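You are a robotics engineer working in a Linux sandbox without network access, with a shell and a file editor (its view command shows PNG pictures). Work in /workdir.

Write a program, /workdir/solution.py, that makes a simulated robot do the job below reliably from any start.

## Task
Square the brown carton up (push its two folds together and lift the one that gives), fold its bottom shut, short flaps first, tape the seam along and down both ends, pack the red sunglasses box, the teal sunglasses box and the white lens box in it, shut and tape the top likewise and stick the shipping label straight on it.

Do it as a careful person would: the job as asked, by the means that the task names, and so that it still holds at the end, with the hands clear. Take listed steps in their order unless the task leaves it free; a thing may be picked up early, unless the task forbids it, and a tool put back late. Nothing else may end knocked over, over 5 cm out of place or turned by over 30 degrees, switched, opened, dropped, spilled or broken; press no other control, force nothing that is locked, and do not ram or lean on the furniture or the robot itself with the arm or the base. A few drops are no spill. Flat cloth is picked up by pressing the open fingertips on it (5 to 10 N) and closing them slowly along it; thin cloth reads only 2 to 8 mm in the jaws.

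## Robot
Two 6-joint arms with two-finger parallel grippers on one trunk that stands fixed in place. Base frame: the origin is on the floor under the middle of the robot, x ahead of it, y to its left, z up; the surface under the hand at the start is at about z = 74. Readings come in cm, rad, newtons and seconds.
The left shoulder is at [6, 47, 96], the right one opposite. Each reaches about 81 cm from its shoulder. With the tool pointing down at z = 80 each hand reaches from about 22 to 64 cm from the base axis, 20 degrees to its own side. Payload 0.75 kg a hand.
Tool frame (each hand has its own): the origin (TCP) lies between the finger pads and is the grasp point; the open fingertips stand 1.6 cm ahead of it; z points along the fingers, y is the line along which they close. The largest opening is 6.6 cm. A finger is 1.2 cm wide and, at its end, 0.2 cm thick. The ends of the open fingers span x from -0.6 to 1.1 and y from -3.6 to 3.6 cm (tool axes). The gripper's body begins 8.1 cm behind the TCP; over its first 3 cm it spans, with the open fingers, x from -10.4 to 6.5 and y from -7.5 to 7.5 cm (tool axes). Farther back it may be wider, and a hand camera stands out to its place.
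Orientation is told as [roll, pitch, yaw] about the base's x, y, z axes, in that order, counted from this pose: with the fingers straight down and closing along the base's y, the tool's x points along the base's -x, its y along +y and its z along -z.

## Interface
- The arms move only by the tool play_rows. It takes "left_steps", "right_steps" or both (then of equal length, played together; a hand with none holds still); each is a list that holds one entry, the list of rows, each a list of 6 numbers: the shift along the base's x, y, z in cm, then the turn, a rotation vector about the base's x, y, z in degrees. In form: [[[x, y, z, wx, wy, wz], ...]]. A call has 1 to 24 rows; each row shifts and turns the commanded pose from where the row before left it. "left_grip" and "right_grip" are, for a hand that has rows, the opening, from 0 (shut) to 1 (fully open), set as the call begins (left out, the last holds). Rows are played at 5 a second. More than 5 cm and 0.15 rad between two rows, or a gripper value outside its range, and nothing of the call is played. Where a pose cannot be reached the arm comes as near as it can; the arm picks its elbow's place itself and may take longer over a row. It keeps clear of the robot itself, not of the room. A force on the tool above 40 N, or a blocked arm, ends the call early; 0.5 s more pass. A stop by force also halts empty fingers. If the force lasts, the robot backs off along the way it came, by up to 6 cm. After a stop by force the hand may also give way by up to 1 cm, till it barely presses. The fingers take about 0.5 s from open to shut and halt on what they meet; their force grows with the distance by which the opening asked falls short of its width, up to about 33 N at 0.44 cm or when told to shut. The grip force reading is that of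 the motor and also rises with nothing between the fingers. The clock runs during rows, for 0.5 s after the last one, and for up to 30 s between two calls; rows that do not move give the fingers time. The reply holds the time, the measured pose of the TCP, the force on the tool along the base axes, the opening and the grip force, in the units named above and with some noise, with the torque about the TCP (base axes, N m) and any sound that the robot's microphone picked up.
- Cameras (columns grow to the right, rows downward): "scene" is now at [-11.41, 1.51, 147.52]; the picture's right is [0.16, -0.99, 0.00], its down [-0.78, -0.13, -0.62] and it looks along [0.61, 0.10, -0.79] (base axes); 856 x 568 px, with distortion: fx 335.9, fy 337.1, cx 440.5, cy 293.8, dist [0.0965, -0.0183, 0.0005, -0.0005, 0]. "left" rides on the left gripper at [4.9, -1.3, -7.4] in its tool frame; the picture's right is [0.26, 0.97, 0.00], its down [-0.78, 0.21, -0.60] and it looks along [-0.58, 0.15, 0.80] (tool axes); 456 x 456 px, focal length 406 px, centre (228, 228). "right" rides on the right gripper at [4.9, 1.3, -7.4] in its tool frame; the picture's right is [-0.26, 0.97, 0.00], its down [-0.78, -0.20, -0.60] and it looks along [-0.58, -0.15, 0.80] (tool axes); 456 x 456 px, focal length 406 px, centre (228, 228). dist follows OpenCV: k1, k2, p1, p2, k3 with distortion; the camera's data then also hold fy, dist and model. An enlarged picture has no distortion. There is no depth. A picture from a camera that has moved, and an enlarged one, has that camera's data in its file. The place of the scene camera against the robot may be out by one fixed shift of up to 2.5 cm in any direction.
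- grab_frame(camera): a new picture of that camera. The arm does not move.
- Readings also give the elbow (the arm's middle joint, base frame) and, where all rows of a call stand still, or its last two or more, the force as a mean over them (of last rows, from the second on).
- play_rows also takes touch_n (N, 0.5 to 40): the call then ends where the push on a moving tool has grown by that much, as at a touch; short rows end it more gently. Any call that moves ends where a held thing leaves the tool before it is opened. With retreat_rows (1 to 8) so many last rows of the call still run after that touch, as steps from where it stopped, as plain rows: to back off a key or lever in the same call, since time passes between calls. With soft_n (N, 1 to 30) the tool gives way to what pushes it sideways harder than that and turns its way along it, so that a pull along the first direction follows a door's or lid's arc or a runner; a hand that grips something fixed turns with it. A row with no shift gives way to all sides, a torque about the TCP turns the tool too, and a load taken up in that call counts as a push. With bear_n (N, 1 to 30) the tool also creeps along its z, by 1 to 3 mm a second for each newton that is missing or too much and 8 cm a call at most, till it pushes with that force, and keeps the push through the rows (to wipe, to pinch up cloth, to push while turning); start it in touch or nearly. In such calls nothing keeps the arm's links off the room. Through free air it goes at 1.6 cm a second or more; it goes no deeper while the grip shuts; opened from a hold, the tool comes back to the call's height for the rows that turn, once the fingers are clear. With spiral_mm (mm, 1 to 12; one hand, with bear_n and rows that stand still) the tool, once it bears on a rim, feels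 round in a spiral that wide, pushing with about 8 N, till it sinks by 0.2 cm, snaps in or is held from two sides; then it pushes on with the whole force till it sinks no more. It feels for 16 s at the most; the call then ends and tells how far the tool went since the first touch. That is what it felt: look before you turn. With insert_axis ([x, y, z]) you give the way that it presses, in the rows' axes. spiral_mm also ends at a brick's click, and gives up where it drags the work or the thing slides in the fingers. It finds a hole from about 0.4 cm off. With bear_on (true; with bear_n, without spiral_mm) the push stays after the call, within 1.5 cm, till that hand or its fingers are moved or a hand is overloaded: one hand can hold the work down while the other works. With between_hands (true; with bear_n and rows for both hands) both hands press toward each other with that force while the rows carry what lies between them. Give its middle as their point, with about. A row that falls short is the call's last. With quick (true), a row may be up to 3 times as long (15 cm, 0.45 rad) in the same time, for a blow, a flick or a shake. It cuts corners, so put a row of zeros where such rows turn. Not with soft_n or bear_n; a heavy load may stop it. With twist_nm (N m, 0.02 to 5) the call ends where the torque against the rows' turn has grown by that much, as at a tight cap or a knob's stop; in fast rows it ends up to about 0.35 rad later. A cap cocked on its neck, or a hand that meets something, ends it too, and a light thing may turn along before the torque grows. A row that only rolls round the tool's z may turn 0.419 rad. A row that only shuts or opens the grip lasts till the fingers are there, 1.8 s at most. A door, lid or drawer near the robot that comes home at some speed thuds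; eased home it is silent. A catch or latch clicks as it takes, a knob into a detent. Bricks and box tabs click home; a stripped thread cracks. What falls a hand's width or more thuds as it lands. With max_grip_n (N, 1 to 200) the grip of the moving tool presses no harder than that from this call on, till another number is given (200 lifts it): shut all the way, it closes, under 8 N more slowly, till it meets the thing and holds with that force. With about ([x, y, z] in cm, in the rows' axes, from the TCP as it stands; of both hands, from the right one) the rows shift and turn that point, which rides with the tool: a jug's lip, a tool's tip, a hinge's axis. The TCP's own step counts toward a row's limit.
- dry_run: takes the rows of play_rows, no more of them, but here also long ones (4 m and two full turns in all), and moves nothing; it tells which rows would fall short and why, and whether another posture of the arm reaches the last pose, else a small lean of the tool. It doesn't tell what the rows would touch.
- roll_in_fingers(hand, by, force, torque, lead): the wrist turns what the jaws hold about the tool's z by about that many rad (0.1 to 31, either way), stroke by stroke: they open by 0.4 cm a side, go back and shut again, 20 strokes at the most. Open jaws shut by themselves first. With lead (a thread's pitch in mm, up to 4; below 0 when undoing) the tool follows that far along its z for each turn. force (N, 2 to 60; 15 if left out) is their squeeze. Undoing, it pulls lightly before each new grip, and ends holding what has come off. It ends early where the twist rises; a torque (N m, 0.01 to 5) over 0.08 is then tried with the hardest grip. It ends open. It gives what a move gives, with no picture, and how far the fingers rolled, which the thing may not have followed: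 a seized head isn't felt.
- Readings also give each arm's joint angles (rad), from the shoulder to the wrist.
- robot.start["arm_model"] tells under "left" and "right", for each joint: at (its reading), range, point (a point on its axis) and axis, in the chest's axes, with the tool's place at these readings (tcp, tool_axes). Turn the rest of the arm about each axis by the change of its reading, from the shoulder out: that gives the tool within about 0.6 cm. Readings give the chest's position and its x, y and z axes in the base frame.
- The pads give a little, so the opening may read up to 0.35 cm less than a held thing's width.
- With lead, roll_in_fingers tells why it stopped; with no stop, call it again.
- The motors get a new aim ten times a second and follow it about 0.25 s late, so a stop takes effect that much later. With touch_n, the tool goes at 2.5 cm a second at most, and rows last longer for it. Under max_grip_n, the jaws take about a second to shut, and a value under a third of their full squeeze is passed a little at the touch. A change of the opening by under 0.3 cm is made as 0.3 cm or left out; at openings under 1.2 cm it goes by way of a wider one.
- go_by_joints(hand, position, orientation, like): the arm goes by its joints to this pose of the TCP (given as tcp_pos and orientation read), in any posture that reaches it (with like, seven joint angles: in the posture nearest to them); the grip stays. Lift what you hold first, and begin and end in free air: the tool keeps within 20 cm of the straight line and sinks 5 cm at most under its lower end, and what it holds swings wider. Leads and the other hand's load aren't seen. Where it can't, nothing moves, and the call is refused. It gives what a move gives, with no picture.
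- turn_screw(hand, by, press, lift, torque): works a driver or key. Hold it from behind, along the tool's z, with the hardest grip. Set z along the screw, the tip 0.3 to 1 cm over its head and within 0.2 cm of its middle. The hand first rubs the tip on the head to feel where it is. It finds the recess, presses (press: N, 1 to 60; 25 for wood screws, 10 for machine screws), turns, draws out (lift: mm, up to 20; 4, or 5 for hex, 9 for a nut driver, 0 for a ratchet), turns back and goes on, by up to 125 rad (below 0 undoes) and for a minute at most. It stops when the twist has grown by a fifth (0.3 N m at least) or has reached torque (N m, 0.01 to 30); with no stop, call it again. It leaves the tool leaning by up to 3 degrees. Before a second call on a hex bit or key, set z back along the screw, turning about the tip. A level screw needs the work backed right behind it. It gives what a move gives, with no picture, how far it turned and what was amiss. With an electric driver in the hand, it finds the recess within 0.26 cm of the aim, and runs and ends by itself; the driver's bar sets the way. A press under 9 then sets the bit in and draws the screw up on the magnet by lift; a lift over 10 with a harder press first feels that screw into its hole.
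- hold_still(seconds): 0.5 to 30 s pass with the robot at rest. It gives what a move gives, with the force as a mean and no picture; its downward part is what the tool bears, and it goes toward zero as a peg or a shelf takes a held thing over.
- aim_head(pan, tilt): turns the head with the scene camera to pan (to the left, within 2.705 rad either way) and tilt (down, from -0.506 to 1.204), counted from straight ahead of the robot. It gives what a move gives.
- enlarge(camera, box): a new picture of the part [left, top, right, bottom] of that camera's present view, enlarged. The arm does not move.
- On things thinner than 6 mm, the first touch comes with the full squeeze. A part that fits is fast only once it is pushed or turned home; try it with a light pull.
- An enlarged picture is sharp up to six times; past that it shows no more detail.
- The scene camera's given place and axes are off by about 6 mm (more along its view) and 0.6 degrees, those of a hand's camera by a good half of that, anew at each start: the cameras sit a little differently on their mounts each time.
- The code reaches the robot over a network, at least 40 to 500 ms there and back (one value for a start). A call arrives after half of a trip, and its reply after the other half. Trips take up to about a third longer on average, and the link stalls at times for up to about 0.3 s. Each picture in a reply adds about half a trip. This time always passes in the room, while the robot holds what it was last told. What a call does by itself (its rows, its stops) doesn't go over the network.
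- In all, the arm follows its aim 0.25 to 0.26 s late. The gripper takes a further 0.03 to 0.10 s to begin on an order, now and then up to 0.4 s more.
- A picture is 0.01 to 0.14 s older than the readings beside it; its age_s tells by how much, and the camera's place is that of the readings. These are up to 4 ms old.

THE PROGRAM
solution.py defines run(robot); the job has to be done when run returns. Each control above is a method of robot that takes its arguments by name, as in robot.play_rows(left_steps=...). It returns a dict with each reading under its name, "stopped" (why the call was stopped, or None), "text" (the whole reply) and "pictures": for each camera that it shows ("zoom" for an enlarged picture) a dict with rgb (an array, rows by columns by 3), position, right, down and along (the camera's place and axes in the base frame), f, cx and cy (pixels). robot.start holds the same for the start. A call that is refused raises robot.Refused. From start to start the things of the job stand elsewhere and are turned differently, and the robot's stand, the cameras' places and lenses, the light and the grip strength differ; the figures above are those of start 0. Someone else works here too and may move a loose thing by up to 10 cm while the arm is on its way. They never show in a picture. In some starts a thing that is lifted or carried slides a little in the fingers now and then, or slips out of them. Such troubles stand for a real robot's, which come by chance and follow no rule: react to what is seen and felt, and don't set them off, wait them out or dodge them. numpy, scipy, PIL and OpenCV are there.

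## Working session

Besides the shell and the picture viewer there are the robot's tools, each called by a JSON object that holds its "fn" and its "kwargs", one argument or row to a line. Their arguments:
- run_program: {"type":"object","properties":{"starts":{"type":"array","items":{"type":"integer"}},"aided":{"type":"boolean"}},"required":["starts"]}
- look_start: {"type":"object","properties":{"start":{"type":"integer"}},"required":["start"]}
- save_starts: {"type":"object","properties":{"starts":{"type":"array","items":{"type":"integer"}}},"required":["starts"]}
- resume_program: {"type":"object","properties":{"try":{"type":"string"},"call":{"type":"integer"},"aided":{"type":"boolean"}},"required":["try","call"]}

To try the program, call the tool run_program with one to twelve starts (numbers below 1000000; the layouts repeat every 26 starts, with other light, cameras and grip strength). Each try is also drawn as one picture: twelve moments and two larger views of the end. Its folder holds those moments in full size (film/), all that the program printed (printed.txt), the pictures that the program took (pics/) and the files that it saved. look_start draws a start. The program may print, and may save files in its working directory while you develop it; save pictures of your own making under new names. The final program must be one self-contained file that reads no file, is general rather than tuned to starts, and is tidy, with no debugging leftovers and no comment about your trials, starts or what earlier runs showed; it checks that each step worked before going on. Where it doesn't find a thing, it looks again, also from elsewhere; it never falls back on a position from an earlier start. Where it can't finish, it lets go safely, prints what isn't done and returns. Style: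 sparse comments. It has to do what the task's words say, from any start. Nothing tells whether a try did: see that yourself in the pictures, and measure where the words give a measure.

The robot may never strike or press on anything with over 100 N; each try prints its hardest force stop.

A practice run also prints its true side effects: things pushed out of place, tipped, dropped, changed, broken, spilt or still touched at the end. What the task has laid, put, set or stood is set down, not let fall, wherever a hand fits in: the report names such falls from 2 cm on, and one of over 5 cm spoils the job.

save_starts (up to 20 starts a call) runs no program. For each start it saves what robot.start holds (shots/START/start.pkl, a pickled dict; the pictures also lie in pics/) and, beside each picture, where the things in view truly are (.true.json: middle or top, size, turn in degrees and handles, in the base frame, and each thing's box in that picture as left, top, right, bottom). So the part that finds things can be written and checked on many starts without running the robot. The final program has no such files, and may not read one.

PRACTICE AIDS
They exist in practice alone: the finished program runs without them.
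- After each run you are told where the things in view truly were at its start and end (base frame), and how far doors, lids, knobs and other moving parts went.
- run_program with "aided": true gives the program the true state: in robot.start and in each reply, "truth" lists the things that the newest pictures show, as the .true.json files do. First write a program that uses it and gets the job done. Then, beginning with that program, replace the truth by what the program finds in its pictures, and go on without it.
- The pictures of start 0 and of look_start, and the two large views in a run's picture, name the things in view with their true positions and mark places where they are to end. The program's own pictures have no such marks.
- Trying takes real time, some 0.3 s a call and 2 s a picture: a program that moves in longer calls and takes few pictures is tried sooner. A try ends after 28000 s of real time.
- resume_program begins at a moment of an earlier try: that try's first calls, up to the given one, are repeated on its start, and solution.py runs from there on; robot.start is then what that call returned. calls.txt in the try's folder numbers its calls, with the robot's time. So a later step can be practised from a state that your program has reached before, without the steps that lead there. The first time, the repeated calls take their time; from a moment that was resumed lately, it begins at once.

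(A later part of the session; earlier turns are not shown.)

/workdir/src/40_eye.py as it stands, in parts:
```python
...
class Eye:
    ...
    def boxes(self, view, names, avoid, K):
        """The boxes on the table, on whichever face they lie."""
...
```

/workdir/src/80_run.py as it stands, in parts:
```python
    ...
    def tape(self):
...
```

{"fn": "run_program", "kwargs": {
  "starts": [0,2,3,4,5,6,7,8]
}}

```text
start 0: the program ran to its end; ended at 371 s after 180 calls; force stops 1, the hardest at 40 N; side effects: parcel gun is still touched; picture: runs/096_start0/film.png
truly, at the start (base frame, cm): brown carton middle [41.3, -1.8, 74.2], turned -74.0 degrees; red sunglasses box middle [32.8, 24.5, 76.1], turned -107.0 degrees; brown carton inside top [37.0, -3.0, 82.8], turned -74.0 degrees; teal sunglasses box middle [43.3, 33.3, 76.1], turned 93.0 degrees; white lens box middle [50.0, 18.2, 76.0], turned 160.0 degrees; shipping label middle [62.6, 30.6, 81.5], turned -75.0 degrees; brown carton left bottom flap middle [31.7, -0.9, 74.9], turned to 0.0 degrees (shut 90.0, open 0.0); brown carton front bottom flap middle [32.3, -4.4, 74.2], turned to 0.0 degrees (shut 90.0, open 0.0); brown carton left wall middle [40.3, 1.6, 74.9], turned to 2.0 degrees (shut 90.0, open 0.0); brown carton back bottom flap middle [37.0, -20.7, 75.2], turned to 0.0 degrees (shut 90.0, open 0.0); brown carton left top flap middle [48.9, 4.1, 74.9], turned to 0.0 degrees (shut 90.0, open 0.0); brown carton back wall middle [46.0, -18.1, 75.2], turned to 178.0 degrees (shut 90.0, open 0.0); brown carton front top flap middle [50.3, 0.8, 74.2], turned to 0.0 degrees (shut 90.0, open 0.0); label feeder middle [65.1, 31.3, 77.7], turned -75.0 degrees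; brown carton back top flap middle [55.0, -15.5, 75.2], turned to 0.0 degrees (shut 90.0, open 0.0)
truly, at the end (base frame, cm): brown carton middle [41.3, -1.8, 74.2], turned -74.0 degrees; red sunglasses box middle [28.4, 41.8, 76.1], turned -90.0 degrees; brown carton inside top [37.0, -3.0, 82.8], turned -74.0 degrees; teal sunglasses box middle [43.3, 33.3, 76.1], turned 93.0 degrees; white lens box middle [50.0, 18.2, 76.0], turned 160.0 degrees; shipping label middle [62.6, 30.6, 81.5], turned -75.0 degrees; red tape gun middle [45.8, -36.5, 77.2], turned -2.0 degrees; brown carton left wall middle [40.3, 1.6, 74.9], turned to 2.0 degrees (shut 90.0, open 0.0); brown carton left bottom flap middle [31.7, -0.9, 74.9], turned to 0.0 degrees (shut 90.0, open 0.0); brown carton right top flap middle [55.6, -19.0, 74.5], turned to -0.0 degrees (shut 90.0, open 0.0); brown carton back wall middle [46.0, -18.1, 75.2], turned to 178.0 degrees (shut 90.0, open 0.0); brown carton right bottom flap middle [38.3, -24.0, 74.5], turned to -0.0 degrees (shut 90.0, open 0.0); brown carton left top flap middle [48.9, 4.1, 74.9], turned to 0.0 degrees (shut 90.0, open 0.0); brown carton front bottom flap middle [32.3, -4.4, 74.2], turned to 0.0 degrees (shut 90.0, open 0.0); brown carton back top flap middle [55.0, -15.5, 75.2], turned to 0.0 degrees (shut 90.0, open 0.0); brown carton back bottom flap middle [37.0, -20.7, 75.2], turned to 0.0 degrees (shut 90.0, open 0.0)
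truly, parts that move: brown carton left bottom flap turns from 90 (shut) to 0 (open) degrees: 0 at the start, 0 to 0 on the way, 0 at the end; brown carton front bottom flap turns from 90 (shut) to 0 (open) degrees: 0 at the start, 0 to 0 on the way, 0 at the end; brown carton left wall turns from 90 (shut) to 0 (open) degrees: 2 at the start, 2 to 2 on the way, 2 at the end; brown carton back bottom flap turns from 90 (shut) to 0 (open) degrees: 0 at the start, 0 to 0 on the way, 0 at the end; brown carton left top flap turns from 90 (shut) to 0 (open) degrees: 0 at the start, 0 to 0 on the way, 0 at the end; brown carton back wall turns from 90 (shut) to 0 (open) degrees: 178 at the start, 178 to 178 on the way, 178 at the end; brown carton front top flap turns from 90 (shut) to 0 (open) degrees: 0 at the start, 0 to 0 on the way, 0 at the end; brown carton back top flap turns from 90 (shut) to 0 (open) degrees: 0 at the start, 0 to 0 on the way, 0 at the end
stand: no table beside the carton
stand: stopped in row 4 (right hand): the force on the tool passed its limit at 40 N (the readings are from after the stop); the commanded pose is now the measured one
stand: no table beside the carton
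FAILED square the carton up no table beside the carton
cpu 15

start 2: the program ran to its end; ended at 1165 s after 489 calls; force stops 0; side effects: parcel left is still touched; picture: runs/096_start2/film.png
truly, at the start (base frame, cm): red sunglasses box middle [45.2, 10.1, 76.1], turned 15.0 degrees; brown carton inside top [47.2, -18.4, 82.8], turned -101.0 degrees; teal sunglasses box middle [38.7, 22.8, 76.1], turned 147.0 degrees; white lens box middle [49.7, -1.1, 76.0], turned 169.0 degrees; shipping label middle [64.7, 10.0, 81.5], turned -74.0 degrees; brown carton back bottom flap middle [39.2, -34.2, 75.2], turned to 0.0 degrees (shut 90.0, open 0.0); brown carton back wall middle [48.4, -35.9, 75.2], turned to 178.0 degrees (shut 90.0, open 0.0); brown carton front bottom flap middle [42.4, -17.5, 74.2], turned to 0.0 degrees (shut 90.0, open 0.0); brown carton left bottom flap middle [43.4, -14.1, 74.9], turned to 0.0 degrees (shut 90.0, open 0.0); brown carton right bottom flap middle [38.9, -37.7, 74.5], turned to -0.0 degrees (shut 90.0, open 0.0); brown carton left wall middle [52.2, -15.8, 74.9], turned to 2.0 degrees (shut 90.0, open 0.0); brown carton back top flap middle [57.6, -37.7, 75.2], turned to 0.0 degrees (shut 90.0, open 0.0); brown carton front top flap middle [60.8, -21.0, 74.2], turned to 0.0 degrees (shut 90.0, open 0.0); brown carton left top flap middle [61.1, -17.5, 74.9], turned to 0.0 degrees (shut 90.0, open 0.0); red tape gun middle [47.7, -55.5, 76.9], turned 5.0 degrees; carton leaflet middle [79.6, -33.8, 87.3], turned -94.0 degrees
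truly, at the end (base frame, cm): brown carton middle [56.6, -8.9, 74.2], turned -92.0 degrees; red sunglasses box middle [49.4, 31.7, 76.1], turned 1.0 degrees; brown carton inside top [52.1, -8.8, 82.9], turned -92.0 degrees; teal sunglasses box middle [38.7, 22.8, 76.1], turned 147.0 degrees; white lens box middle [29.7, 18.8, 76.0], turned -40.0 degrees; shipping label middle [64.7, 10.0, 81.5], turned -74.0 degrees; brown carton left wall middle [56.7, -5.4, 74.9], turned to 2.0 degrees (shut 90.0, open 0.0); brown carton left bottom flap middle [47.7, -5.1, 74.9], turned to 0.1 degrees (shut 90.0, open 0.0); label feeder middle [67.2, 10.7, 77.7], turned -74.0 degrees; brown carton left top flap middle [65.7, -5.7, 74.9], turned to 0.2 degrees (shut 90.0, open 0.0); brown carton front bottom flap middle [47.2, -8.6, 74.2], turned to 0.2 degrees (shut 90.0, open 0.0); brown carton front top flap middle [66.0, -9.2, 74.2], turned to 0.1 degrees (shut 90.0, open 0.0); red tape gun middle [47.7, -55.5, 76.9], turned 5.0 degrees; brown carton right wall middle [55.9, -29.4, 74.5], turned to 2.0 degrees (shut 90.0, open 0.0); brown carton right bottom flap middle [46.9, -29.1, 74.5], turned to 0.0 degrees (shut 90.0, open 0.0); brown carton back wall middle [56.0, -25.9, 75.2], turned to 178.0 degrees (shut 90.0, open 0.0)
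truly, parts that move: brown carton back bottom flap turns from 90 (shut) to 0 (open) degrees: 0 at the start, 0 to 0.4 on the way, 0.3 at the end; brown carton back wall turns from 90 (shut) to 0 (open) degrees: 178 at the start, 167.3 to 178 on the way, 178 at the end; brown carton front bottom flap turns from 90 (shut) to 0 (open) degrees: 0 at the start, 0 to 0.2 on the way, 0.2 at the end; brown carton left bottom flap turns from 90 (shut) to 0 (open) degrees: 0 at the start, 0 to 0.2 on the way, 0.1 at the end; brown carton right bottom flap turns from 90 (shut) to 0 (open) degrees: -0 at the start, -0.1 to 0.1 on the way, 0 at the end; brown carton left wall turns from 90 (shut) to 0 (open) degrees: 2 at the start, 2 to 12.7 on the way, 2 at the end; brown carton back top flap turns from 90 (shut) to 0 (open) degrees: 0 at the start, -0.3 to 0.4 on the way, -0.3 at the end; brown carton front top flap turns from 90 (shut) to 0 (open) degrees: 0 at the start, 0 to 0.5 on the way, 0.1 at the end
prepare: the white box isn't where it was
FAILED square the carton up it doesn't come right
cpu 43

start 3: the program ran to its end; ended at 492 s after 271 calls; force stops 0; side effects: none; picture: runs/096_start3/film.png
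truly, at the start (base frame, cm): brown carton middle [36.1, -19.7, 74.2], turned -96.0 degrees; red sunglasses box middle [41.6, 1.4, 76.1], turned -11.0 degrees; brown carton inside top [31.7, -19.2, 82.8], turned -96.0 degrees; teal sunglasses box middle [32.8, 22.2, 76.1], turned 84.0 degrees; white lens box middle [60.5, -5.2, 76.0], turned 81.0 degrees; shipping label middle [50.1, 18.3, 81.5], turned -101.0 degrees; brown carton left wall middle [36.5, -16.2, 74.9], turned to 2.0 degrees (shut 90.0, open 0.0); brown carton left top flap middle [45.4, -17.2, 74.9], turned to 0.0 degrees (shut 90.0, open 0.0); brown carton left bottom flap middle [27.6, -15.2, 74.9], turned to 0.0 degrees (shut 90.0, open 0.0); brown carton front top flap middle [45.4, -20.7, 74.2], turned to 0.0 degrees (shut 90.0, open 0.0); brown carton front bottom flap middle [26.8, -18.6, 74.2], turned to 0.0 degrees (shut 90.0, open 0.0); brown carton back wall middle [34.2, -36.6, 75.2], turned to 178.0 degrees (shut 90.0, open 0.0); brown carton back top flap middle [43.6, -37.6, 75.2], turned to 0.0 degrees (shut 90.0, open 0.0); brown carton back bottom flap middle [24.9, -35.5, 75.2], turned to 0.0 degrees (shut 90.0, open 0.0); label feeder middle [52.7, 17.8, 77.7], turned -101.0 degrees; carton leaflet middle [76.3, -23.7, 87.3], turned -88.0 degrees
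truly, at the end (base frame, cm): brown carton middle [49.9, -11.2, 74.2], turned -99.0 degrees; red sunglasses box middle [50.3, 31.0, 76.1], turned 3.0 degrees; brown carton inside top [45.5, -10.5, 82.8], turned -99.0 degrees; teal sunglasses box middle [29.8, 31.4, 76.1], turned 2.0 degrees; white lens box middle [27.0, 19.6, 76.0], turned 107.0 degrees; shipping label middle [50.1, 18.3, 81.5], turned -101.0 degrees; red tape gun middle [48.1, -55.9, 76.9], turned -10.0 degrees; brown carton right bottom flap middle [38.0, -30.1, 74.5], turned to -0.1 degrees (shut 90.0, open 0.0); brown carton back bottom flap middle [38.1, -26.6, 75.1], turned to 0.2 degrees (shut 90.0, open 0.0); brown carton back wall middle [47.4, -28.0, 75.2], turned to 178.0 degrees (shut 90.0, open 0.0)
truly, parts that move: brown carton left wall turns from 90 (shut) to 0 (open) degrees: 2 at the start, 2 to 2.1 on the way, 2 at the end; brown carton left top flap turns from 90 (shut) to 0 (open) degrees: 0 at the start, 0 to 0 on the way, 0 at the end; brown carton left bottom flap turns from 90 (shut) to 0 (open) degrees: 0 at the start, 0 to 0 on the way, 0 at the end; brown carton front top flap turns from 90 (shut) to 0 (open) degrees: 0 at the start, 0 to 0 on the way, 0 at the end; brown carton front bottom flap turns from 90 (shut) to 0 (open) degrees: 0 at the start, 0 to 0 on the way, 0 at the end; brown carton back wall turns from 90 (shut) to 0 (open) degrees: 178 at the start, 177.9 to 178 on the way, 178 at the end; brown carton back top flap turns from 90 (shut) to 0 (open) degrees: 0 at the start, 0 to 0.2 on the way, 0.2 at the end; brown carton back bottom flap turns from 90 (shut) to 0 (open) degrees: 0 at the start, 0 to 0.2 on the way, 0.2 at the end
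stand: the left arm finds no way to work there
stand: the left arm finds no way to work there
stand: the left arm finds no way to work there
FAILED square the carton up the left arm finds no way to work there
cpu 31

start 4: the program crashed; ended at 1287 s after 673 calls; force stops 1, the hardest at 42 N; side effects: none; picture: runs/096_start4/film.png
truly, at the start (base frame, cm): red sunglasses box middle [37.1, 0.4, 76.1], turned -27.0 degrees; brown carton inside top [36.0, -23.1, 82.8], turned -90.0 degrees; teal sunglasses box middle [41.9, 16.7, 76.1], turned -28.0 degrees; white lens box middle [53.2, -1.4, 76.0], turned 95.0 degrees; shipping label middle [57.3, 12.8, 81.5], turned -73.0 degrees; brown carton front top flap middle [49.9, -23.2, 74.2], turned to 0.0 degrees (shut 90.0, open 0.0); brown carton left wall middle [40.5, -19.7, 74.9], turned to 2.0 degrees (shut 90.0, open 0.0); brown carton left top flap middle [49.5, -19.7, 74.9], turned to 0.0 degrees (shut 90.0, open 0.0); brown carton back wall middle [40.4, -40.2, 75.2], turned to 178.0 degrees (shut 90.0, open 0.0); brown carton back top flap middle [49.8, -40.2, 75.2], turned to 0.0 degrees (shut 90.0, open 0.0); brown carton front bottom flap middle [31.1, -23.1, 74.2], turned to 0.0 degrees (shut 90.0, open 0.0); brown carton left bottom flap middle [31.5, -19.6, 74.9], turned to 0.0 degrees (shut 90.0, open 0.0); brown carton back bottom flap middle [31.0, -40.1, 75.2], turned to 0.0 degrees (shut 90.0, open 0.0); carton leaflet middle [75.2, -19.5, 87.3], turned -91.0 degrees; label feeder middle [59.8, 13.5, 77.7], turned -73.0 degrees; red tape gun middle [48.3, -63.4, 76.9], turned 20.0 degrees
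truly, at the end (base frame, cm): brown carton middle [41.1, 1.9, 79.3], turned -67.0 degrees; red sunglasses box middle [50.3, 26.9, 76.1], turned -1.0 degrees; teal sunglasses box middle [29.8, 26.8, 76.1], turned -1.0 degrees; white lens box middle [31.0, 18.4, 76.0], turned -180.0 degrees; shipping label middle [57.3, 12.8, 81.5], turned -73.0 degrees
truly, parts that move: brown carton front top flap turns from 90 (shut) to 0 (open) degrees: 0 at the start, -6.6 to 4.3 on the way, -0.5 at the end; brown carton left wall turns from 90 (shut) to 0 (open) degrees: 2 at the start, 2 to 127.8 on the way, 88.6 at the end; brown carton left top flap turns from 90 (shut) to 0 (open) degrees: 0 at the start, -1.9 to 1.7 on the way, -1.2 at the end; brown carton back wall turns from 90 (shut) to 0 (open) degrees: 178 at the start, 52.2 to 178 on the way, 91.4 at the end; brown carton back top flap turns from 90 (shut) to 0 (open) degrees: 0 at the start, -2.2 to 7.7 on the way, 0.9 at the end; brown carton front bottom flap turns from 90 (shut) to 0 (open) degrees: 0 at the start, -5.9 to 90.3 on the way, 89.9 at the end; brown carton left bottom flap turns from 90 (shut) to 0 (open) degrees: 0 at the start, -15.5 to 125.7 on the way, 89.9 at the end; brown carton back bottom flap turns from 90 (shut) to 0 (open) degrees: 0 at the start, -18.1 to 90.3 on the way, 90.2 at the end
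prepare: stopped in row 12 (left hand): the held thing left the tool; the commanded pose is now the measured one
stand: stopped in row 5 (left hand): the force on the tool passed its limit at 42 N (the readings are from after the stop); the commanded pose is now the measured one
tape: stopped in row 24 (right hand): the held thing left the tool; the commanded pose is now the measured one
tape: the carton isn't to be seen
Traceback (most recent call last):
  File "solution.py", line 2292, in run
    j.persist(step, rounds)
    ~~~~~~~~~^^^^^^^^^^^^^^
  File "solution.py", line 2178, in persist
    if step():
       ~~~~^^
  File "solution.py", line 2144, in fill
    self.find_boxes()
    ~~~~~~~~~~~~~~~^^
  File "solution.py", line 1279, in find_boxes
    self.find("left", "a box", finder)
    ~~~~~~~~~^^^^^^^^^^^^^^^^^^^^^^^^^
  File "solution.py", line 1257, in find
    found = finder(view)
  File "solution.py", line 1274, in finder
    found = self.eye.boxes(view, sorted(missing), avoid, K)
  File "solution.py", line 1077, in boxes
    match = Match(view, vec(45, 10, TABLE), "red", 0.4, self.arms(view), before)
  File "solution.py", line 795, in __init__
    self.before = np.reshape([(middle + half * EZ, half * EX, half * EY), *before], (1, -1, 3, 3))
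                  ~~~~~~~~~~^^^^^^^^^^^^^^^^^^^^^^^^^^^^^^^^^^^^^^^^^^^^^^^^^^^^^^^^^^^^^^^^^^^^^^
ValueError: setting an array element with a sequence. The requested array has an inhomogeneous shape after 1 dimensions. The detected shape was (2,) + inhomogeneous part.

start 5: the program ran to its end; ended at 706 s after 299 calls; force stops 2, the hardest at 40 N; side effects: parcel left is still touched; picture: runs/096_start5/film.png
truly, at the start (base frame, cm): brown carton middle [49.9, -6.0, 74.2], turned -90.0 degrees; red sunglasses box middle [38.6, 12.4, 76.1], turned -156.0 degrees; brown carton inside top [45.4, -6.0, 82.8], turned -90.0 degrees; teal sunglasses box middle [40.8, 28.2, 76.1], turned 39.0 degrees; white lens box middle [66.0, 11.1, 76.0], turned -141.0 degrees; shipping label middle [65.9, 24.0, 81.5], turned -90.0 degrees; brown carton left bottom flap middle [40.9, -2.5, 74.9], turned to 0.0 degrees (shut 90.0, open 0.0); brown carton front bottom flap middle [40.5, -6.0, 74.2], turned to 0.0 degrees (shut 90.0, open 0.0); brown carton left wall middle [49.9, -2.5, 74.9], turned to 2.0 degrees (shut 90.0, open 0.0); brown carton back bottom flap middle [40.5, -23.0, 75.2], turned to 0.0 degrees (shut 90.0, open 0.0); brown carton right bottom flap middle [40.9, -26.5, 74.5], turned to -0.0 degrees (shut 90.0, open 0.0); label feeder middle [68.5, 24.0, 77.7], turned -90.0 degrees; brown carton back wall middle [49.9, -23.0, 75.2], turned to 178.0 degrees (shut 90.0, open 0.0); brown carton left top flap middle [58.9, -2.5, 74.9], turned to 0.0 degrees (shut 90.0, open 0.0); brown carton front top flap middle [59.3, -6.0, 74.2], turned to 0.0 degrees (shut 90.0, open 0.0); brown carton back top flap middle [59.3, -23.0,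 75.2], turned to 0.0 degrees (shut 90.0, open 0.0)
truly, at the end (base frame, cm): brown carton middle [54.5, -4.1, 74.2], turned -80.0 degrees; red sunglasses box middle [39.4, 41.3, 76.1], turned 179.0 degrees; brown carton inside top [50.1, -4.8, 82.8], turned -80.0 degrees; teal sunglasses box middle [40.8, 28.2, 76.1], turned 39.0 degrees; white lens box middle [56.3, 41.3, 76.0], turned -175.0 degrees; shipping label middle [65.9, 24.0, 81.5], turned -90.0 degrees; brown carton back bottom flap middle [48.0, -21.8, 79.3], turned to 0.3 degrees (shut 90.0, open 0.0); brown carton left wall middle [53.9, -0.3, 76.9], turned to 16.2 degrees (shut 90.0, open 0.0); brown carton left bottom flap middle [45.0, -1.8, 76.9], turned to 0.0 degrees (shut 90.0, open 0.0); brown carton right bottom flap middle [49.0, -25.5, 76.6], turned to 0.0 degrees (shut 90.0, open 0.0); brown carton front bottom flap middle [45.3, -5.7, 74.2], turned to 0.5 degrees (shut 90.0, open 0.0); brown carton left top flap middle [62.7, 1.3, 76.9], turned to 0.0 degrees (shut 90.0, open 0.0); brown carton back wall middle [57.3, -20.2, 79.3], turned to 163.8 degrees (shut 90.0, open 0.0); brown carton front top flap middle [63.8, -2.5, 74.2], turned to 0.1 degrees (shut 90.0, open 0.0); brown carton back top flap middle [66.5, -18.6, 79.3], turned to 0.0 degrees (shut 90.0, open 0.0); label feeder middle [68.5, 24.0, 77.7], turned -90.0 degrees
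truly, parts that move: brown carton left bottom flap turns from 90 (shut) to 0 (open) degrees: 0 at the start, 0 to 0 on the way, 0 at the end; brown carton front bottom flap turns from 90 (shut) to 0 (open) degrees: 0 at the start, 0 to 0.7 on the way, 0.5 at the end; brown carton left wall turns from 90 (shut) to 0 (open) degrees: 2 at the start, 2 to 82 on the way, 16.2 at the end; brown carton back bottom flap turns from 90 (shut) to 0 (open) degrees: 0 at the start, 0 to 0.3 on the way, 0.3 at the end; brown carton right bottom flap turns from 90 (shut) to 0 (open) degrees: -0 at the start, -0 to -0 on the way, 0 at the end; brown carton back wall turns from 90 (shut) to 0 (open) degrees: 178 at the start, 98 to 178 on the way, 163.8 at the end; brown carton left top flap turns from 90 (shut) to 0 (open) degrees: 0 at the start, 0 to 0 on the way, 0 at the end; brown carton front top flap turns from 90 (shut) to 0 (open) degrees: 0 at the start, 0 to 0.1 on the way, 0.1 at the end
stand: the fingers have missed a flap
stand: stopped in row 3 (right hand): the force on the tool passed its limit at 40 N (the readings are from after the stop); the commanded pose is now the measured one
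stand: stopped in row 1 (right hand): the force on the tool passed its limit at 40 N (the readings are from after the stop); the commanded pose is now the measured one
FAILED square the carton up stopped in row 1 (right hand): the force on the tool passed its limit at 40 N (the readings are from after the stop); the commanded pose is now the measured one
cpu 27

start 6: the program ran to its end; ended at 1375 s after 715 calls; force stops 0; side effects: none; picture: runs/096_start6/film.png
truly, at the start (base frame, cm): red sunglasses box middle [35.3, 15.3, 76.1], turned -17.0 degrees; brown carton inside top [29.2, -7.0, 82.8], turned -94.0 degrees; teal sunglasses box middle [34.1, 31.2, 76.1], turned 171.0 degrees; white lens box middle [56.8, 9.3, 76.0], turned 125.0 degrees; shipping label middle [56.7, 26.7, 81.5], turned -102.0 degrees; brown carton left wall middle [33.9, -3.8, 74.9], turned to 2.0 degrees (shut 90.0, open 0.0); brown carton left top flap middle [42.9, -4.4, 74.9], turned to 0.0 degrees (shut 90.0, open 0.0); brown carton front top flap middle [43.0, -8.0, 74.2], turned to 0.0 degrees (shut 90.0, open 0.0); brown carton left bottom flap middle [25.0, -3.2, 74.9], turned to 0.0 degrees (shut 90.0, open 0.0); brown carton front bottom flap middle [24.3, -6.7, 74.2], turned to 0.0 degrees (shut 90.0, open 0.0); brown carton back wall middle [32.5, -24.3, 75.2], turned to 178.0 degrees (shut 90.0, open 0.0); brown carton back top flap middle [41.9, -24.9, 75.2], turned to 0.0 degrees (shut 90.0, open 0.0); brown carton back bottom flap middle [23.2, -23.6, 75.2], turned to 0.0 degrees (shut 90.0, open 0.0); label feeder middle [59.2, 26.2, 77.7], turned -102.0 degrees; carton leaflet middle [75.2, -10.9, 87.3], turned -84.0 degrees
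truly, at the end (base frame, cm): brown carton middle [30.5, -20.9, 87.6], turned -44.0 degrees; red sunglasses box middle [31.2, 41.5, 76.1], turned -1.0 degrees; brown carton inside top [36.5, -14.7, 92.1], turned -44.0 degrees; teal sunglasses box middle [50.8, 41.7, 76.1], turned 179.0 degrees; white lens box middle [31.7, 32.4, 76.0], turned 178.0 degrees; shipping label middle [56.7, 26.7, 81.5], turned -102.0 degrees; brown carton left wall middle [27.9, -6.4, 87.6], turned to 88.3 degrees (shut 90.0, open 0.0); brown carton left bottom flap middle [30.9, -9.5, 92.3], turned to 90.0 degrees (shut 90.0, open 0.0); brown carton right wall middle [45.4, -23.3, 87.6], turned to 88.3 degrees (shut 90.0, open 0.0); brown carton right bottom flap middle [42.4, -20.2, 92.3], turned to 90.0 degrees (shut 90.0, open 0.0); brown carton front bottom flap middle [33.5, -17.8, 92.7], turned to 90.1 degrees (shut 90.0, open 0.0); brown carton left top flap middle [27.9, -6.4, 78.7], turned to -0.0 degrees (shut 90.0, open 0.0); brown carton back bottom flap middle [39.9, -11.9, 92.7], turned to 90.3 degrees (shut 90.0, open 0.0); red tape gun middle [51.6, -41.7, 76.9], turned 29.0 degrees; brown carton front top flap middle [30.5, -20.9, 78.3], turned to 1.2 degrees (shut 90.0, open 0.0); brown carton back wall middle [42.9, -8.8, 87.6], turned to 91.7 degrees (shut 90.0, open 0.0)
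truly, parts that move: brown carton left wall turns from 90 (shut) to 0 (open) degrees: 2 at the start, 2 to 131.3 on the way, 88.3 at the end; brown carton left top flap turns from 90 (shut) to 0 (open) degrees: 0 at the start, 0 to 1.4 on the way, -0 at the end; brown carton front top flap turns from 90 (shut) to 0 (open) degrees: 0 at the start, -3.7 to 3.8 on the way, 1.2 at the end; brown carton left bottom flap turns from 90 (shut) to 0 (open) degrees: 0 at the start, -13.3 to 126.8 on the way, 90 at the end; brown carton front bottom flap turns from 90 (shut) to 0 (open) degrees: 0 at the start, -1.5 to 90.3 on the way, 90.1 at the end; brown carton back wall turns from 90 (shut) to 0 (open) degrees: 178 at the start, 48.7 to 178 on the way, 91.7 at the end; brown carton back top flap turns from 90 (shut) to 0 (open) degrees: 0 at the start, -2.1 to 5.8 on the way, 0.5 at the end; brown carton back bottom flap turns from 90 (shut) to 0 (open) degrees: 0 at the start, -7.2 to 90.3 on the way, 90.3 at the end
turn_over: the carton has been moved
turn_over: the carton has been moved
turn_over: the carton has been moved
FAILED turn the carton over the carton has been moved
cpu 83

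start 7: the program ran to its end; ended at 1497 s after 697 calls; force stops 0; side effects: parcel gun is still touched; picture: runs/096_start7/film.png
truly, at the start (base frame, cm): red sunglasses box middle [37.7, 12.0, 76.1], turned -19.0 degrees; brown carton inside top [41.2, -7.4, 82.8], turned -114.0 degrees; teal sunglasses box middle [42.5, 31.5, 76.1], turned -176.0 degrees; white lens box middle [57.3, 9.9, 76.0], turned -144.0 degrees; shipping label middle [60.6, 25.6, 81.5], turned -78.0 degrees; brown carton front bottom flap middle [36.6, -5.4, 74.2], turned to 0.0 degrees (shut 90.0, open 0.0); brown carton left bottom flap middle [38.4, -2.4, 74.9], turned to 0.0 degrees (shut 90.0, open 0.0); brown carton back bottom flap middle [29.8, -21.0, 75.2], turned to 0.0 degrees (shut 90.0, open 0.0); brown carton left wall middle [46.7, -6.0, 74.9], turned to 2.0 degrees (shut 90.0, open 0.0); brown carton back wall middle [38.4, -24.8, 75.2], turned to 178.0 degrees (shut 90.0, open 0.0); brown carton left top flap middle [54.9, -9.7, 74.9], turned to 0.0 degrees (shut 90.0, open 0.0); brown carton front top flap middle [53.8, -13.0, 74.2], turned to 0.0 degrees (shut 90.0, open 0.0); brown carton back top flap middle [46.9, -28.6, 75.2], turned to 0.0 degrees (shut 90.0, open 0.0); label feeder middle [63.1, 26.2, 77.7], turned -78.0 degrees
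truly, at the end (base frame, cm): brown carton middle [31.3, -22.0, 87.6], turned -32.0 degrees; red sunglasses box middle [34.8, 41.5, 76.1], turned 2.0 degrees; brown carton inside top [35.9, -14.6, 92.1], turned -32.0 degrees; teal sunglasses box middle [42.5, 31.5, 76.1], turned -176.0 degrees; white lens box middle [54.6, 41.4, 76.0], turned -161.0 degrees; shipping label middle [60.6, 25.6, 81.5], turned -78.0 degrees; brown carton left bottom flap middle [29.4, -10.7, 92.3], turned to 89.8 degrees (shut 90.0, open 0.0); brown carton front bottom flap middle [33.6, -18.3, 92.7], turned to 89.7 degrees (shut 90.0, open 0.0); brown carton back bottom flap middle [38.7, -11.3, 92.7], turned to 90.1 degrees (shut 90.0, open 0.0); red tape gun middle [50.0, -23.2, 104.6], turned -50.0 degrees; brown carton left wall middle [25.8, -8.3, 87.6], turned to 87.9 degrees (shut 90.0, open 0.0); brown carton back wall middle [41.0, -7.6, 87.6], turned to 92.1 degrees (shut 90.0, open 0.0); brown carton right bottom flap middle [42.9, -18.9, 92.3], turned to 89.8 degrees (shut 90.0, open 0.0); brown carton left top flap middle [25.9, -8.3, 78.7], turned to 0.3 degrees (shut 90.0, open 0.0); brown carton front top flap middle [31.3, -21.9, 78.3], turned to 1.3 degrees (shut 90.0, open 0.0); brown carton right wall middle [46.5, -21.3, 87.6], turned to 87.9 degrees (shut 90.0, open 0.0)
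truly, parts that move: brown carton front bottom flap turns from 90 (shut) to 0 (open) degrees: 0 at the start, 0 to 90.3 on the way, 89.7 at the end; brown carton left bottom flap turns from 90 (shut) to 0 (open) degrees: 0 at the start, -14 to 126.6 on the way, 89.8 at the end; brown carton back bottom flap turns from 90 (shut) to 0 (open) degrees: 0 at the start, -9.8 to 90.3 on the way, 90.1 at the end; brown carton left wall turns from 90 (shut) to 0 (open) degrees: 2 at the start, 2 to 130.5 on the way, 87.9 at the end; brown carton back wall turns from 90 (shut) to 0 (open) degrees: 178 at the start, 49.5 to 178 on the way, 92.1 at the end; brown carton left top flap turns from 90 (shut) to 0 (open) degrees: 0 at the start, 0 to 0.3 on the way, 0.3 at the end; brown carton front top flap turns from 90 (shut) to 0 (open) degrees: 0 at the start, -3.7 to 4.6 on the way, 1.3 at the end; brown carton back top flap turns from 90 (shut) to 0 (open) degrees: 0 at the start, -2.4 to 5.8 on the way, -0.6 at the end
tape: stopped in row 10 (right hand): the arm was blocked; the commanded pose is now the measured one
tape: the roller has left the top
tape: the roller has left the top
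FAILED tape the bottom the roller has left the top
cpu 53

start 8: the program ran to its end; ended at 681 s after 351 calls; force stops 0; side effects: none; picture: runs/096_start8/film.png
truly, at the start (base frame, cm): brown carton middle [34.6, -18.1, 74.2], turned -81.0 degrees; red sunglasses box middle [54.0, 15.4, 76.1], turned 93.0 degrees; brown carton inside top [30.2, -18.8, 82.8], turned -81.0 degrees; teal sunglasses box middle [35.2, 6.8, 76.1], turned -70.0 degrees; white lens box middle [50.8, 1.2, 76.0], turned -177.0 degrees; shipping label middle [63.0, 13.2, 81.5], turned -93.0 degrees; brown carton back top flap middle [46.6, -33.3, 75.2], turned to 0.0 degrees (shut 90.0, open 0.0); brown carton back wall middle [37.3, -34.8, 75.2], turned to 178.0 degrees (shut 90.0, open 0.0); brown carton front top flap middle [43.8, -16.5, 74.2], turned to 0.0 degrees (shut 90.0, open 0.0); brown carton left top flap middle [42.9, -13.1, 74.9], turned to 0.0 degrees (shut 90.0, open 0.0); brown carton left wall middle [34.0, -14.6, 74.9], turned to 2.0 degrees (shut 90.0, open 0.0); brown carton back bottom flap middle [28.1, -36.3, 75.2], turned to 0.0 degrees (shut 90.0, open 0.0); brown carton front bottom flap middle [25.3, -19.6, 74.2], turned to 0.0 degrees (shut 90.0, open 0.0); brown carton left bottom flap middle [25.1, -16.0, 74.9], turned to 0.0 degrees (shut 90.0, open 0.0); carton leaflet middle [77.4, -37.8, 87.3], turned -91.0 degrees; red tape gun middle [46.5, -63.6, 76.9], turned 18.0 degrees
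truly, at the end (base frame, cm): brown carton middle [48.9, -17.1, 74.2], turned -97.0 degrees; red sunglasses box middle [34.7, 26.6, 76.1], turned 179.0 degrees; brown carton inside top [44.5, -16.6, 82.8], turned -97.0 degrees; teal sunglasses box middle [56.0, 26.4, 76.1], turned -1.0 degrees; white lens box middle [30.2, 18.1, 76.0], turned 180.0 degrees; shipping label middle [63.0, 13.2, 81.5], turned -93.0 degrees; brown carton back wall middle [47.0, -34.0, 75.2], turned to 178.0 degrees (shut 90.0, open 0.0); brown carton back top flap middle [56.3, -35.1, 75.2], turned to 0.0 degrees (shut 90.0, open 0.0); brown carton front top flap middle [58.3, -18.2, 74.2], turned to 0.0 degrees (shut 90.0, open 0.0); brown carton left wall middle [49.3, -13.7, 74.9], turned to 2.0 degrees (shut 90.0, open 0.0); brown carton left top flap middle [58.3, -14.7, 74.9], turned to 0.0 degrees (shut 90.0, open 0.0); brown carton back bottom flap middle [37.7, -33.0, 75.2], turned to 0.0 degrees (shut 90.0, open 0.0); brown carton front bottom flap middle [39.6, -16.1, 74.2], turned to 0.0 degrees (shut 90.0, open 0.0); brown carton right bottom flap middle [37.7, -36.5, 74.5], turned to -0.0 degrees (shut 90.0, open 0.0); brown carton left bottom flap middle [40.4, -12.6, 74.9], turned to 0.0 degrees (shut 90.0, open 0.0); carton leaflet middle [77.4, -37.8, 87.3], turned -91.0 degrees
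truly, parts that move: brown carton back top flap turns from 90 (shut) to 0 (open) degrees: 0 at the start, 0 to 0 on the way, 0 at the end; brown carton back wall turns from 90 (shut) to 0 (open) degrees: 178 at the start, 178 to 178 on the way, 178 at the end; brown carton front top flap turns from 90 (shut) to 0 (open) degrees: 0 at the start, 0 to 0 on the way, 0 at the end; brown carton left top flap turns from 90 (shut) to 0 (open) degrees: 0 at the start, 0 to 0 on the way, 0 at the end; brown carton left wall turns from 90 (shut) to 0 (open) degrees: 2 at the start, 2 to 2 on the way, 2 at the end; brown carton back bottom flap turns from 90 (shut) to 0 (open) degrees: 0 at the start, 0 to 0 on the way, 0 at the end; brown carton front bottom flap turns from 90 (shut) to 0 (open) degrees: 0 at the start, 0 to 0 on the way, 0 at the end; brown carton left bottom flap turns from 90 (shut) to 0 (open) degrees: 0 at the start, 0 to 0 on the way, 0 at the end
prepare: the red box isn't where it was
prepare: the red box isn't where it was
FAILED make room for the work it doesn't come right
cpu 50
```

```bash
cd /workdir
cat nt.sh; for s in 0 3 8; do echo == $s; grep -v "plan\|box \|sheet\|gun \[" runs/096_start$s/notes.txt | sed 's/| truth.*//' | cut -c1-130 | tail -n +3 | grep -v "^   carton\|wide\|moved? [rtw]\|reach\|gap\|set down" | tr -s ' ' | tr '\n' ';' | cut -c1-2600; echo; done
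```

```text
#!/bin/bash
# nt.sh run [from-call]
cd /workdir; for d in $(ls -d runs/$1*); do echo "== $d"; awk -v n=${2:-0} '/MARK/{on=($3>=n)} on||n==0' $d/notes.txt | grep -v -E "^ *(gun|sheet|box |calibrated|\[|show|moved|carton [0-9]|wide|reach|set down)" | sed 's/  */ /g; s/\[ /[/g; s/\. / /g; s/\.\]/]/g; s/ \]/]/g' | cut -c1-${W:-170} | awk '/MARK/{m=$3; next} {print (m?"@" m:"") $0; m=""}'; done
== 0
 MARK prepare 81 t=196; LOOK 85 lies [ 41.6 -1.5 -73.7 2. 0. 0. 0. 0. ] ; park red left [ 0. 0. -1.] [28.25 42. 76.1 ] 90; MARK prepare 111 t=243; LOOK 114 lies [ 41.5 -1.6 -74.1 2. 0. 0. 0. 0. ] ; MARK stand 122 t=246; LOOK 125 lies [ 41.7 -1.6 -73.9 2. 0. 0. 0. 0. ] ; moved? brown [-0.2 0.12 -0.49] 219 219; TROUBLE 135 no table beside the carton; MARK stand 145 t=300; LOOK 148 lies [ 41.7 -1.5 -73.6 2. 0. 0. 0. 0. ] ; moved? brown [-0.09 0.04 -0.2 ] 214 218; TROUBLE 156 stopped in row 4 (right hand): the force on the tool passed its limit at 40 N (the readings are from after the stop; MARK stand 165 t=340; LOOK 168 lies [ 41.6 -1.5 -73.6 2. 0. 0. 0. 0. ] ; moved? brown [-0.14 -0.05 -0.71] 219 216; TROUBLE 180 no table beside the carton;

== 3
 MARK prepare 79 t=166; LOOK 82 lies [ 36.6 -19.8 -96.6 2. 0. 0. 0. 0. ] ; park teal left [ 0. 0. -1.] [31.25 31. 76.1 ] 180; MARK prepare 109 t=213; LOOK 112 lies [ 36.6 -19.7 -96.6 2. 0. 0. 0. 0. ] ; park red left [ 0.17 0. -0.98] [50.75 31. 76.1 ] 0; MARK prepare 140 t=259; LOOK 143 lies [ 36.6 -19.7 -96.6 2. 0. 0. 0. 0. ] ; park white right [ 0.77 -0. -0.64] [25.25 20.5 76. ] 90; moved? brown [-0.17 -0.03 -0.4 ] 168 169; MARK prepare 173 t=312; LOOK 179 lies [ 47.2 -19.5 -109.4 2. 0. 0. 0. 0. ] ; moved? brown [-0.1 0.64 -0.74] 192 189; MARK prepare 195 t=346; LOOK 201 lies [ 49.5 -12.5 -99.8 2. 0. 0. 0. 0. ] ; MARK stand 209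 t=356; LOOK 212 lies [ 49.5 -13.2 -100.1 2. 0. 0. 0. 0. ] ; moved? brown [-0.18 0.06 -0.89] 201 197; calibrated [-0.07 -0.88 0.9 -0.57 0.24 -0.14 -1.24 0.44 -0.34 2.05 -2.4 0.01 -0.83 0.04 0.05 1.15 1.43 0.04] 26 0.0; push 0.21 1.32; lift 1.03 41.0 -0.19 [ 1.5 -10.9 -0.6]; push 0.53 1.3; lift 1.14 40.9 -0.07 [ 1.5 -11. -0.4]; push 0.64 1.26; lift 1.08 40.8 -0.11 [ 0.4 -11.7 0. ]; push 0.67 1.28; lift 0.07 40.8 -1.82 [ 2.8 0.1 -1.6]; MARK stand 248 t=463; LOOK 257 lies [ 50.2 -12. -99.4 2. 0. 0. 0. 0. ] ; TROUBLE 257 the left arm finds no way to work there; MARK stand 261 t=483; LOOK 264 lies [ 50.1 -12.1 -99.8 2. 0. 0. 0. 0. ] ; TROUBLE 264 the left arm finds no way to work there; MARK stand 268 t=490; LOOK 271 lies [ 50.2 -12. -99.4 2. 0. 0. 0. 0. ] ; TROUBLE 271 the left arm finds no way to work there;

== 8
 MARK prepare 79 t=202; LOOK 82 lies [ 34.9 -18.2 -80.7 2. 0. 0. 0. 0. ] ; park red left [-0.07 0.33 -0.94] [33.75 27. 76.1 ] 0; MARK prepare 102 t=243; LOOK 105 lies [ 35. -18.2 -80.7 2. 0. 0. 0. 0. ] ; park red left [-0.07 0.33 -0.94] [33.75 27. 76.1 ] 0; MARK prepare 127 t=288; LOOK 130 lies [ 34.9 -18.2 -80.7 2. 0. 0. 0. 0. ] ; park red left [ 0. -0.34 -0.94] [33.75 27. 76.1 ] 180; MARK prepare 161 t=362; LOOK 164 lies [ 34.9 -18.2 -80.7 2. 0. 0. 0. 0. ] ; park teal left [ 0. 0. -1.] [54.75 27. 76.1 ] 0; MARK prepare 190 t=418; LOOK 193 lies [ 34.9 -18.2 -80.7 2. 0. 0. 0. 0. ] ; park white left [ 0.5 -0. -0.87] [29.25 18. 76. ] 0; MARK prepare 218 t=472; LOOK 221 lies [ 35. -18.4 -80.9 2. 0. 0. 0. 0. ] ; moved? brown [-0.23 0.9 -0.12] 189 192; MARK prepare 237 t=501; LOOK 241 lies [ 44.7 -17.4 -94.2 2. 0. 0. 0. 0. ] ; moved? brown [-0.27 -0.03 -0.31] 208 210; MARK prepare 256 t=531; LOOK 260 lies [ 47.5 -17.3 -96.7 2. 0. 0. 0. 0. ] ; moved? brown [-0.13 -0.03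 -0.26] 206 208; MARK prepare 275 t=561; LOOK 279 lies [ 47.8 -17.2 -96.8 2. 0. 0. 0. 0. ] ; moved? brown [-0.16 0.13 -0.15] 207 210; MARK prepare 294 t=591; LOOK 298 lies [ 48.3 -17. -96.4 2. 0. 0. 0. 0. ] ; moved? brown [-0.2 0.04 -0.19] 212 212; MARK prepare 313 t=621; LOOK 317 lies [ 48.3 -16.9 -96.1 2. 0. 0. 0. 0. ] ; moved? brown [ 0.06 0.05 -0.39] 208 210; MARK prepare 332 t=651; LOOK 336 lies [ 49. -16.6 -96.1 2. 0. 0. 0. 0. ] ; moved? brown [-0.15 -0.02 -0.11] 209 212;
```

```bash
cd /workdir && for s in 0 2 3 4 5 6 7 8; do d=runs/096_start$s; echo $s $(stat -c '%y' $d/mark_0.pkl $d/notes.txt $d/film.png $(ls $d/pics/*.png | head -1) | cut -c12-19) $(ls $d/pics/*.png | wc -l); done; for s in 2 5; do echo == $s; W=110 ./nt.sh 096_start$s 100 | sed 's/| truth.*//' | grep -v "plan left" | tr '\n' ';' | cut -c1-2400; echo; done
```

```text
0 00:21:43 00:27:16 00:00:00 00:00:00 60
2 00:21:43 00:42:24 00:00:00 00:00:00 122
3 00:21:42 00:30:23 00:00:00 00:00:00 91
4 00:21:22 00:45:00 00:00:00 00:00:00 181
5 00:21:23 00:33:56 00:00:00 00:00:00 78
6 00:21:42 00:48:27 00:00:00 00:00:00 200
7 00:21:22 00:48:58 00:00:00 00:00:00 155
8 00:21:22 00:32:52 00:00:00 00:00:00 152
== 2
== runs/096_start2;@108 LOOK 111 lies [52.7 -18.9 -101.2 2 0 0 0 0] ; park white left [0.64 0 -0.77] [30.25 18.5 76] 330; TROUBLE 125 the white box isn't where it was;@129 LOOK 132 lies [52.8 -19.1 -100.4 2 0 0 0 0] ; park white left [0.73 -0.27 -0.63] [30.25 18.5 76] 150; gap white 5.07;@162 LOOK 165 lies [52.7 -19.4 -100.7 2 0 0 0 0] ; plan right 2.0 ;@181 LOOK 185 lies [53.2 -16.4 -101.1 2 0 0 0 0] ; plan right 2.0 ;@200 LOOK 204 lies [53.7 -15.2 -100.9 2 0 0 0 0] ; plan right 1.95 ;@219 LOOK 223 lies [54.2 -13.7 -101.5 2 0 0 0 0] ;@231 LOOK 234 lies [54.2 -14.2 -101.2 2 0 0 0 0] ; push 0.31 1.48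; lift 1.22 41.2 -0.14 [-1.3 -10 -0.8]; push 0.18 1.44; push 0.57 1.38; lift 1.12 41.1 -0.21 [-1 -9.2 -0.9]; push 0.42 1.25; push 0.7 1.26; lift 0.06 40.8 -1.97 [2.1 0.6 -2.2];@270 LOOK 277 lies [55.6 -12.4 -96.6 2 0 0 0 0] ; push 0.15 1.59; push 0.15 1.62; push 0.28 1.66; lift 1.44 41.1 -0.12 [-2 -11.3 0]; push 0.46 1.65; lift 1.31 41.0 -0.31 [1.1 -10 -1]; push 0.55 1.53; lift -0.02 40.8 -2.37 [2 0 -1.7];@311 LOOK 318 lies [57 -11.5 -93.4 2 0 0 0 0] ; push 0.08 2.06; push 0.04 2.02; push 0.04 2.02; push 0.25 2.08; lift 1.85 41.2 -0.19 [0.4 -12 -0.6]; push 0.61 2.03; lift 0.11 41.1 -2.59 [1.8 0.6 -1.3];@350 LOOK 357 lies [57.5 -10.3 -92.6 2 0 0 0 0] ; push 0.14 2.11; push 0.07 2.07; push 0.11 2.1; push 0.24 2.11; lift 1.89 41.3 -0.16 [1 -11 -0.9]; push 0.45 2.05; lift 1.88 41.2 -0.14 [0.2 -10.5 -0.2]; push 0.71 2.06; lift 0.24 41.2 -2.31 [2.7 0 -2.3];@394 LOOK 401 lies [58.1 -9.6 -92.2 2 0 0 0 0] ; push 0.05 1.8; push 0.08 1.78; push 0.21 1.88; lift 1.55 41.4 -0.35 [1.4 -8 -1.5]; push 0.43 1.81; lift 1.55 41.3 -0.32 [2.3 -8.5 -1]; push 0.51 1.85; lift 1.6 41.3 -0.25 [2 -7.7 -1.1]; push 0.62 1.84; lift 0.08 41.3 -2.66 [2.6 0.3 -1.6];@442 LOOK 450 lies [58.1 -9.1 -91.5 2 0 0 0 0] ; push 0.09 2.2; push 0.12 2.19; push 0.36 2.13; lift 2.04 41.3 -0.08 [1 -9.7 -0.1]; push 0.3 2.15; lift 2.06 41.4 -0.08 [0 -10.4 -1.6]; push 0.25 2.13; push 0.77 2.07; lift 0.32 41.4 -2.51 [3.4 -0.6 -2];

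== 5
== runs/096_start5;@110 LOOK 113 lies [50.7 -5.7 -89.3 2 0 0 0 0] ; park white left [0.43 -0.39 -0.81] [56 41.5 76] 15; gap white 5.72;@143 LOOK 146 lies [50.7 -5.8 -89.6 2 0 0 0 0] ;@154 LOOK 157 lies [50.8 -6.5 -89.8 2 0 0 0 0] ; push 0.06 1.59; push 0.07 1.62; push 0.32 1.56; lift 1.0 41.1 -0.61 [1.4 -6.8 -1.5]; push 0.31 1.64; lift 0.8 41.1 -0.89 [2.3 -4.8 -1.6]; plan right 1.37 (12, 60, 1, -5, array([43 , -2 , 87.6]), -76.0); pinch [0.0]; TROUBLE 198 the fingers have missed a flap;@209 LOOK 212 lies [53 -6.8 -83.6 9.7 0 0 0 0] ; push -0.03 1.73; push 0.08 1.65; push 0.29 1.66; lift -0.42 40.8 -2.34 [0 -0.5 -2.2]; plan right 0.7 (12, 45, -1, -5, array([43 , -5 , 87.6]), -76.0); TROUBLE 249 stopped in row 3 (right hand): the force on the tool passed its limit at 40 N (the readings are f;@261 LOOK 264 lies [53.4 -5.3 -81.7 18.1 0 0 0 0] ; push -0.01 1.6; push 0.02 1.56; push 0.23 1.52; lift 0.14 40.6 -1.58 [2.1 0.1 -2.3]; plan right 0.7 (20, 45, -1, -5, array([43 , -5 , 87.6]), -76.0); TROUBLE 299 stopped in row 1 (right hand): the force on the tool passed its limit at 40 N (the readings are f;
```

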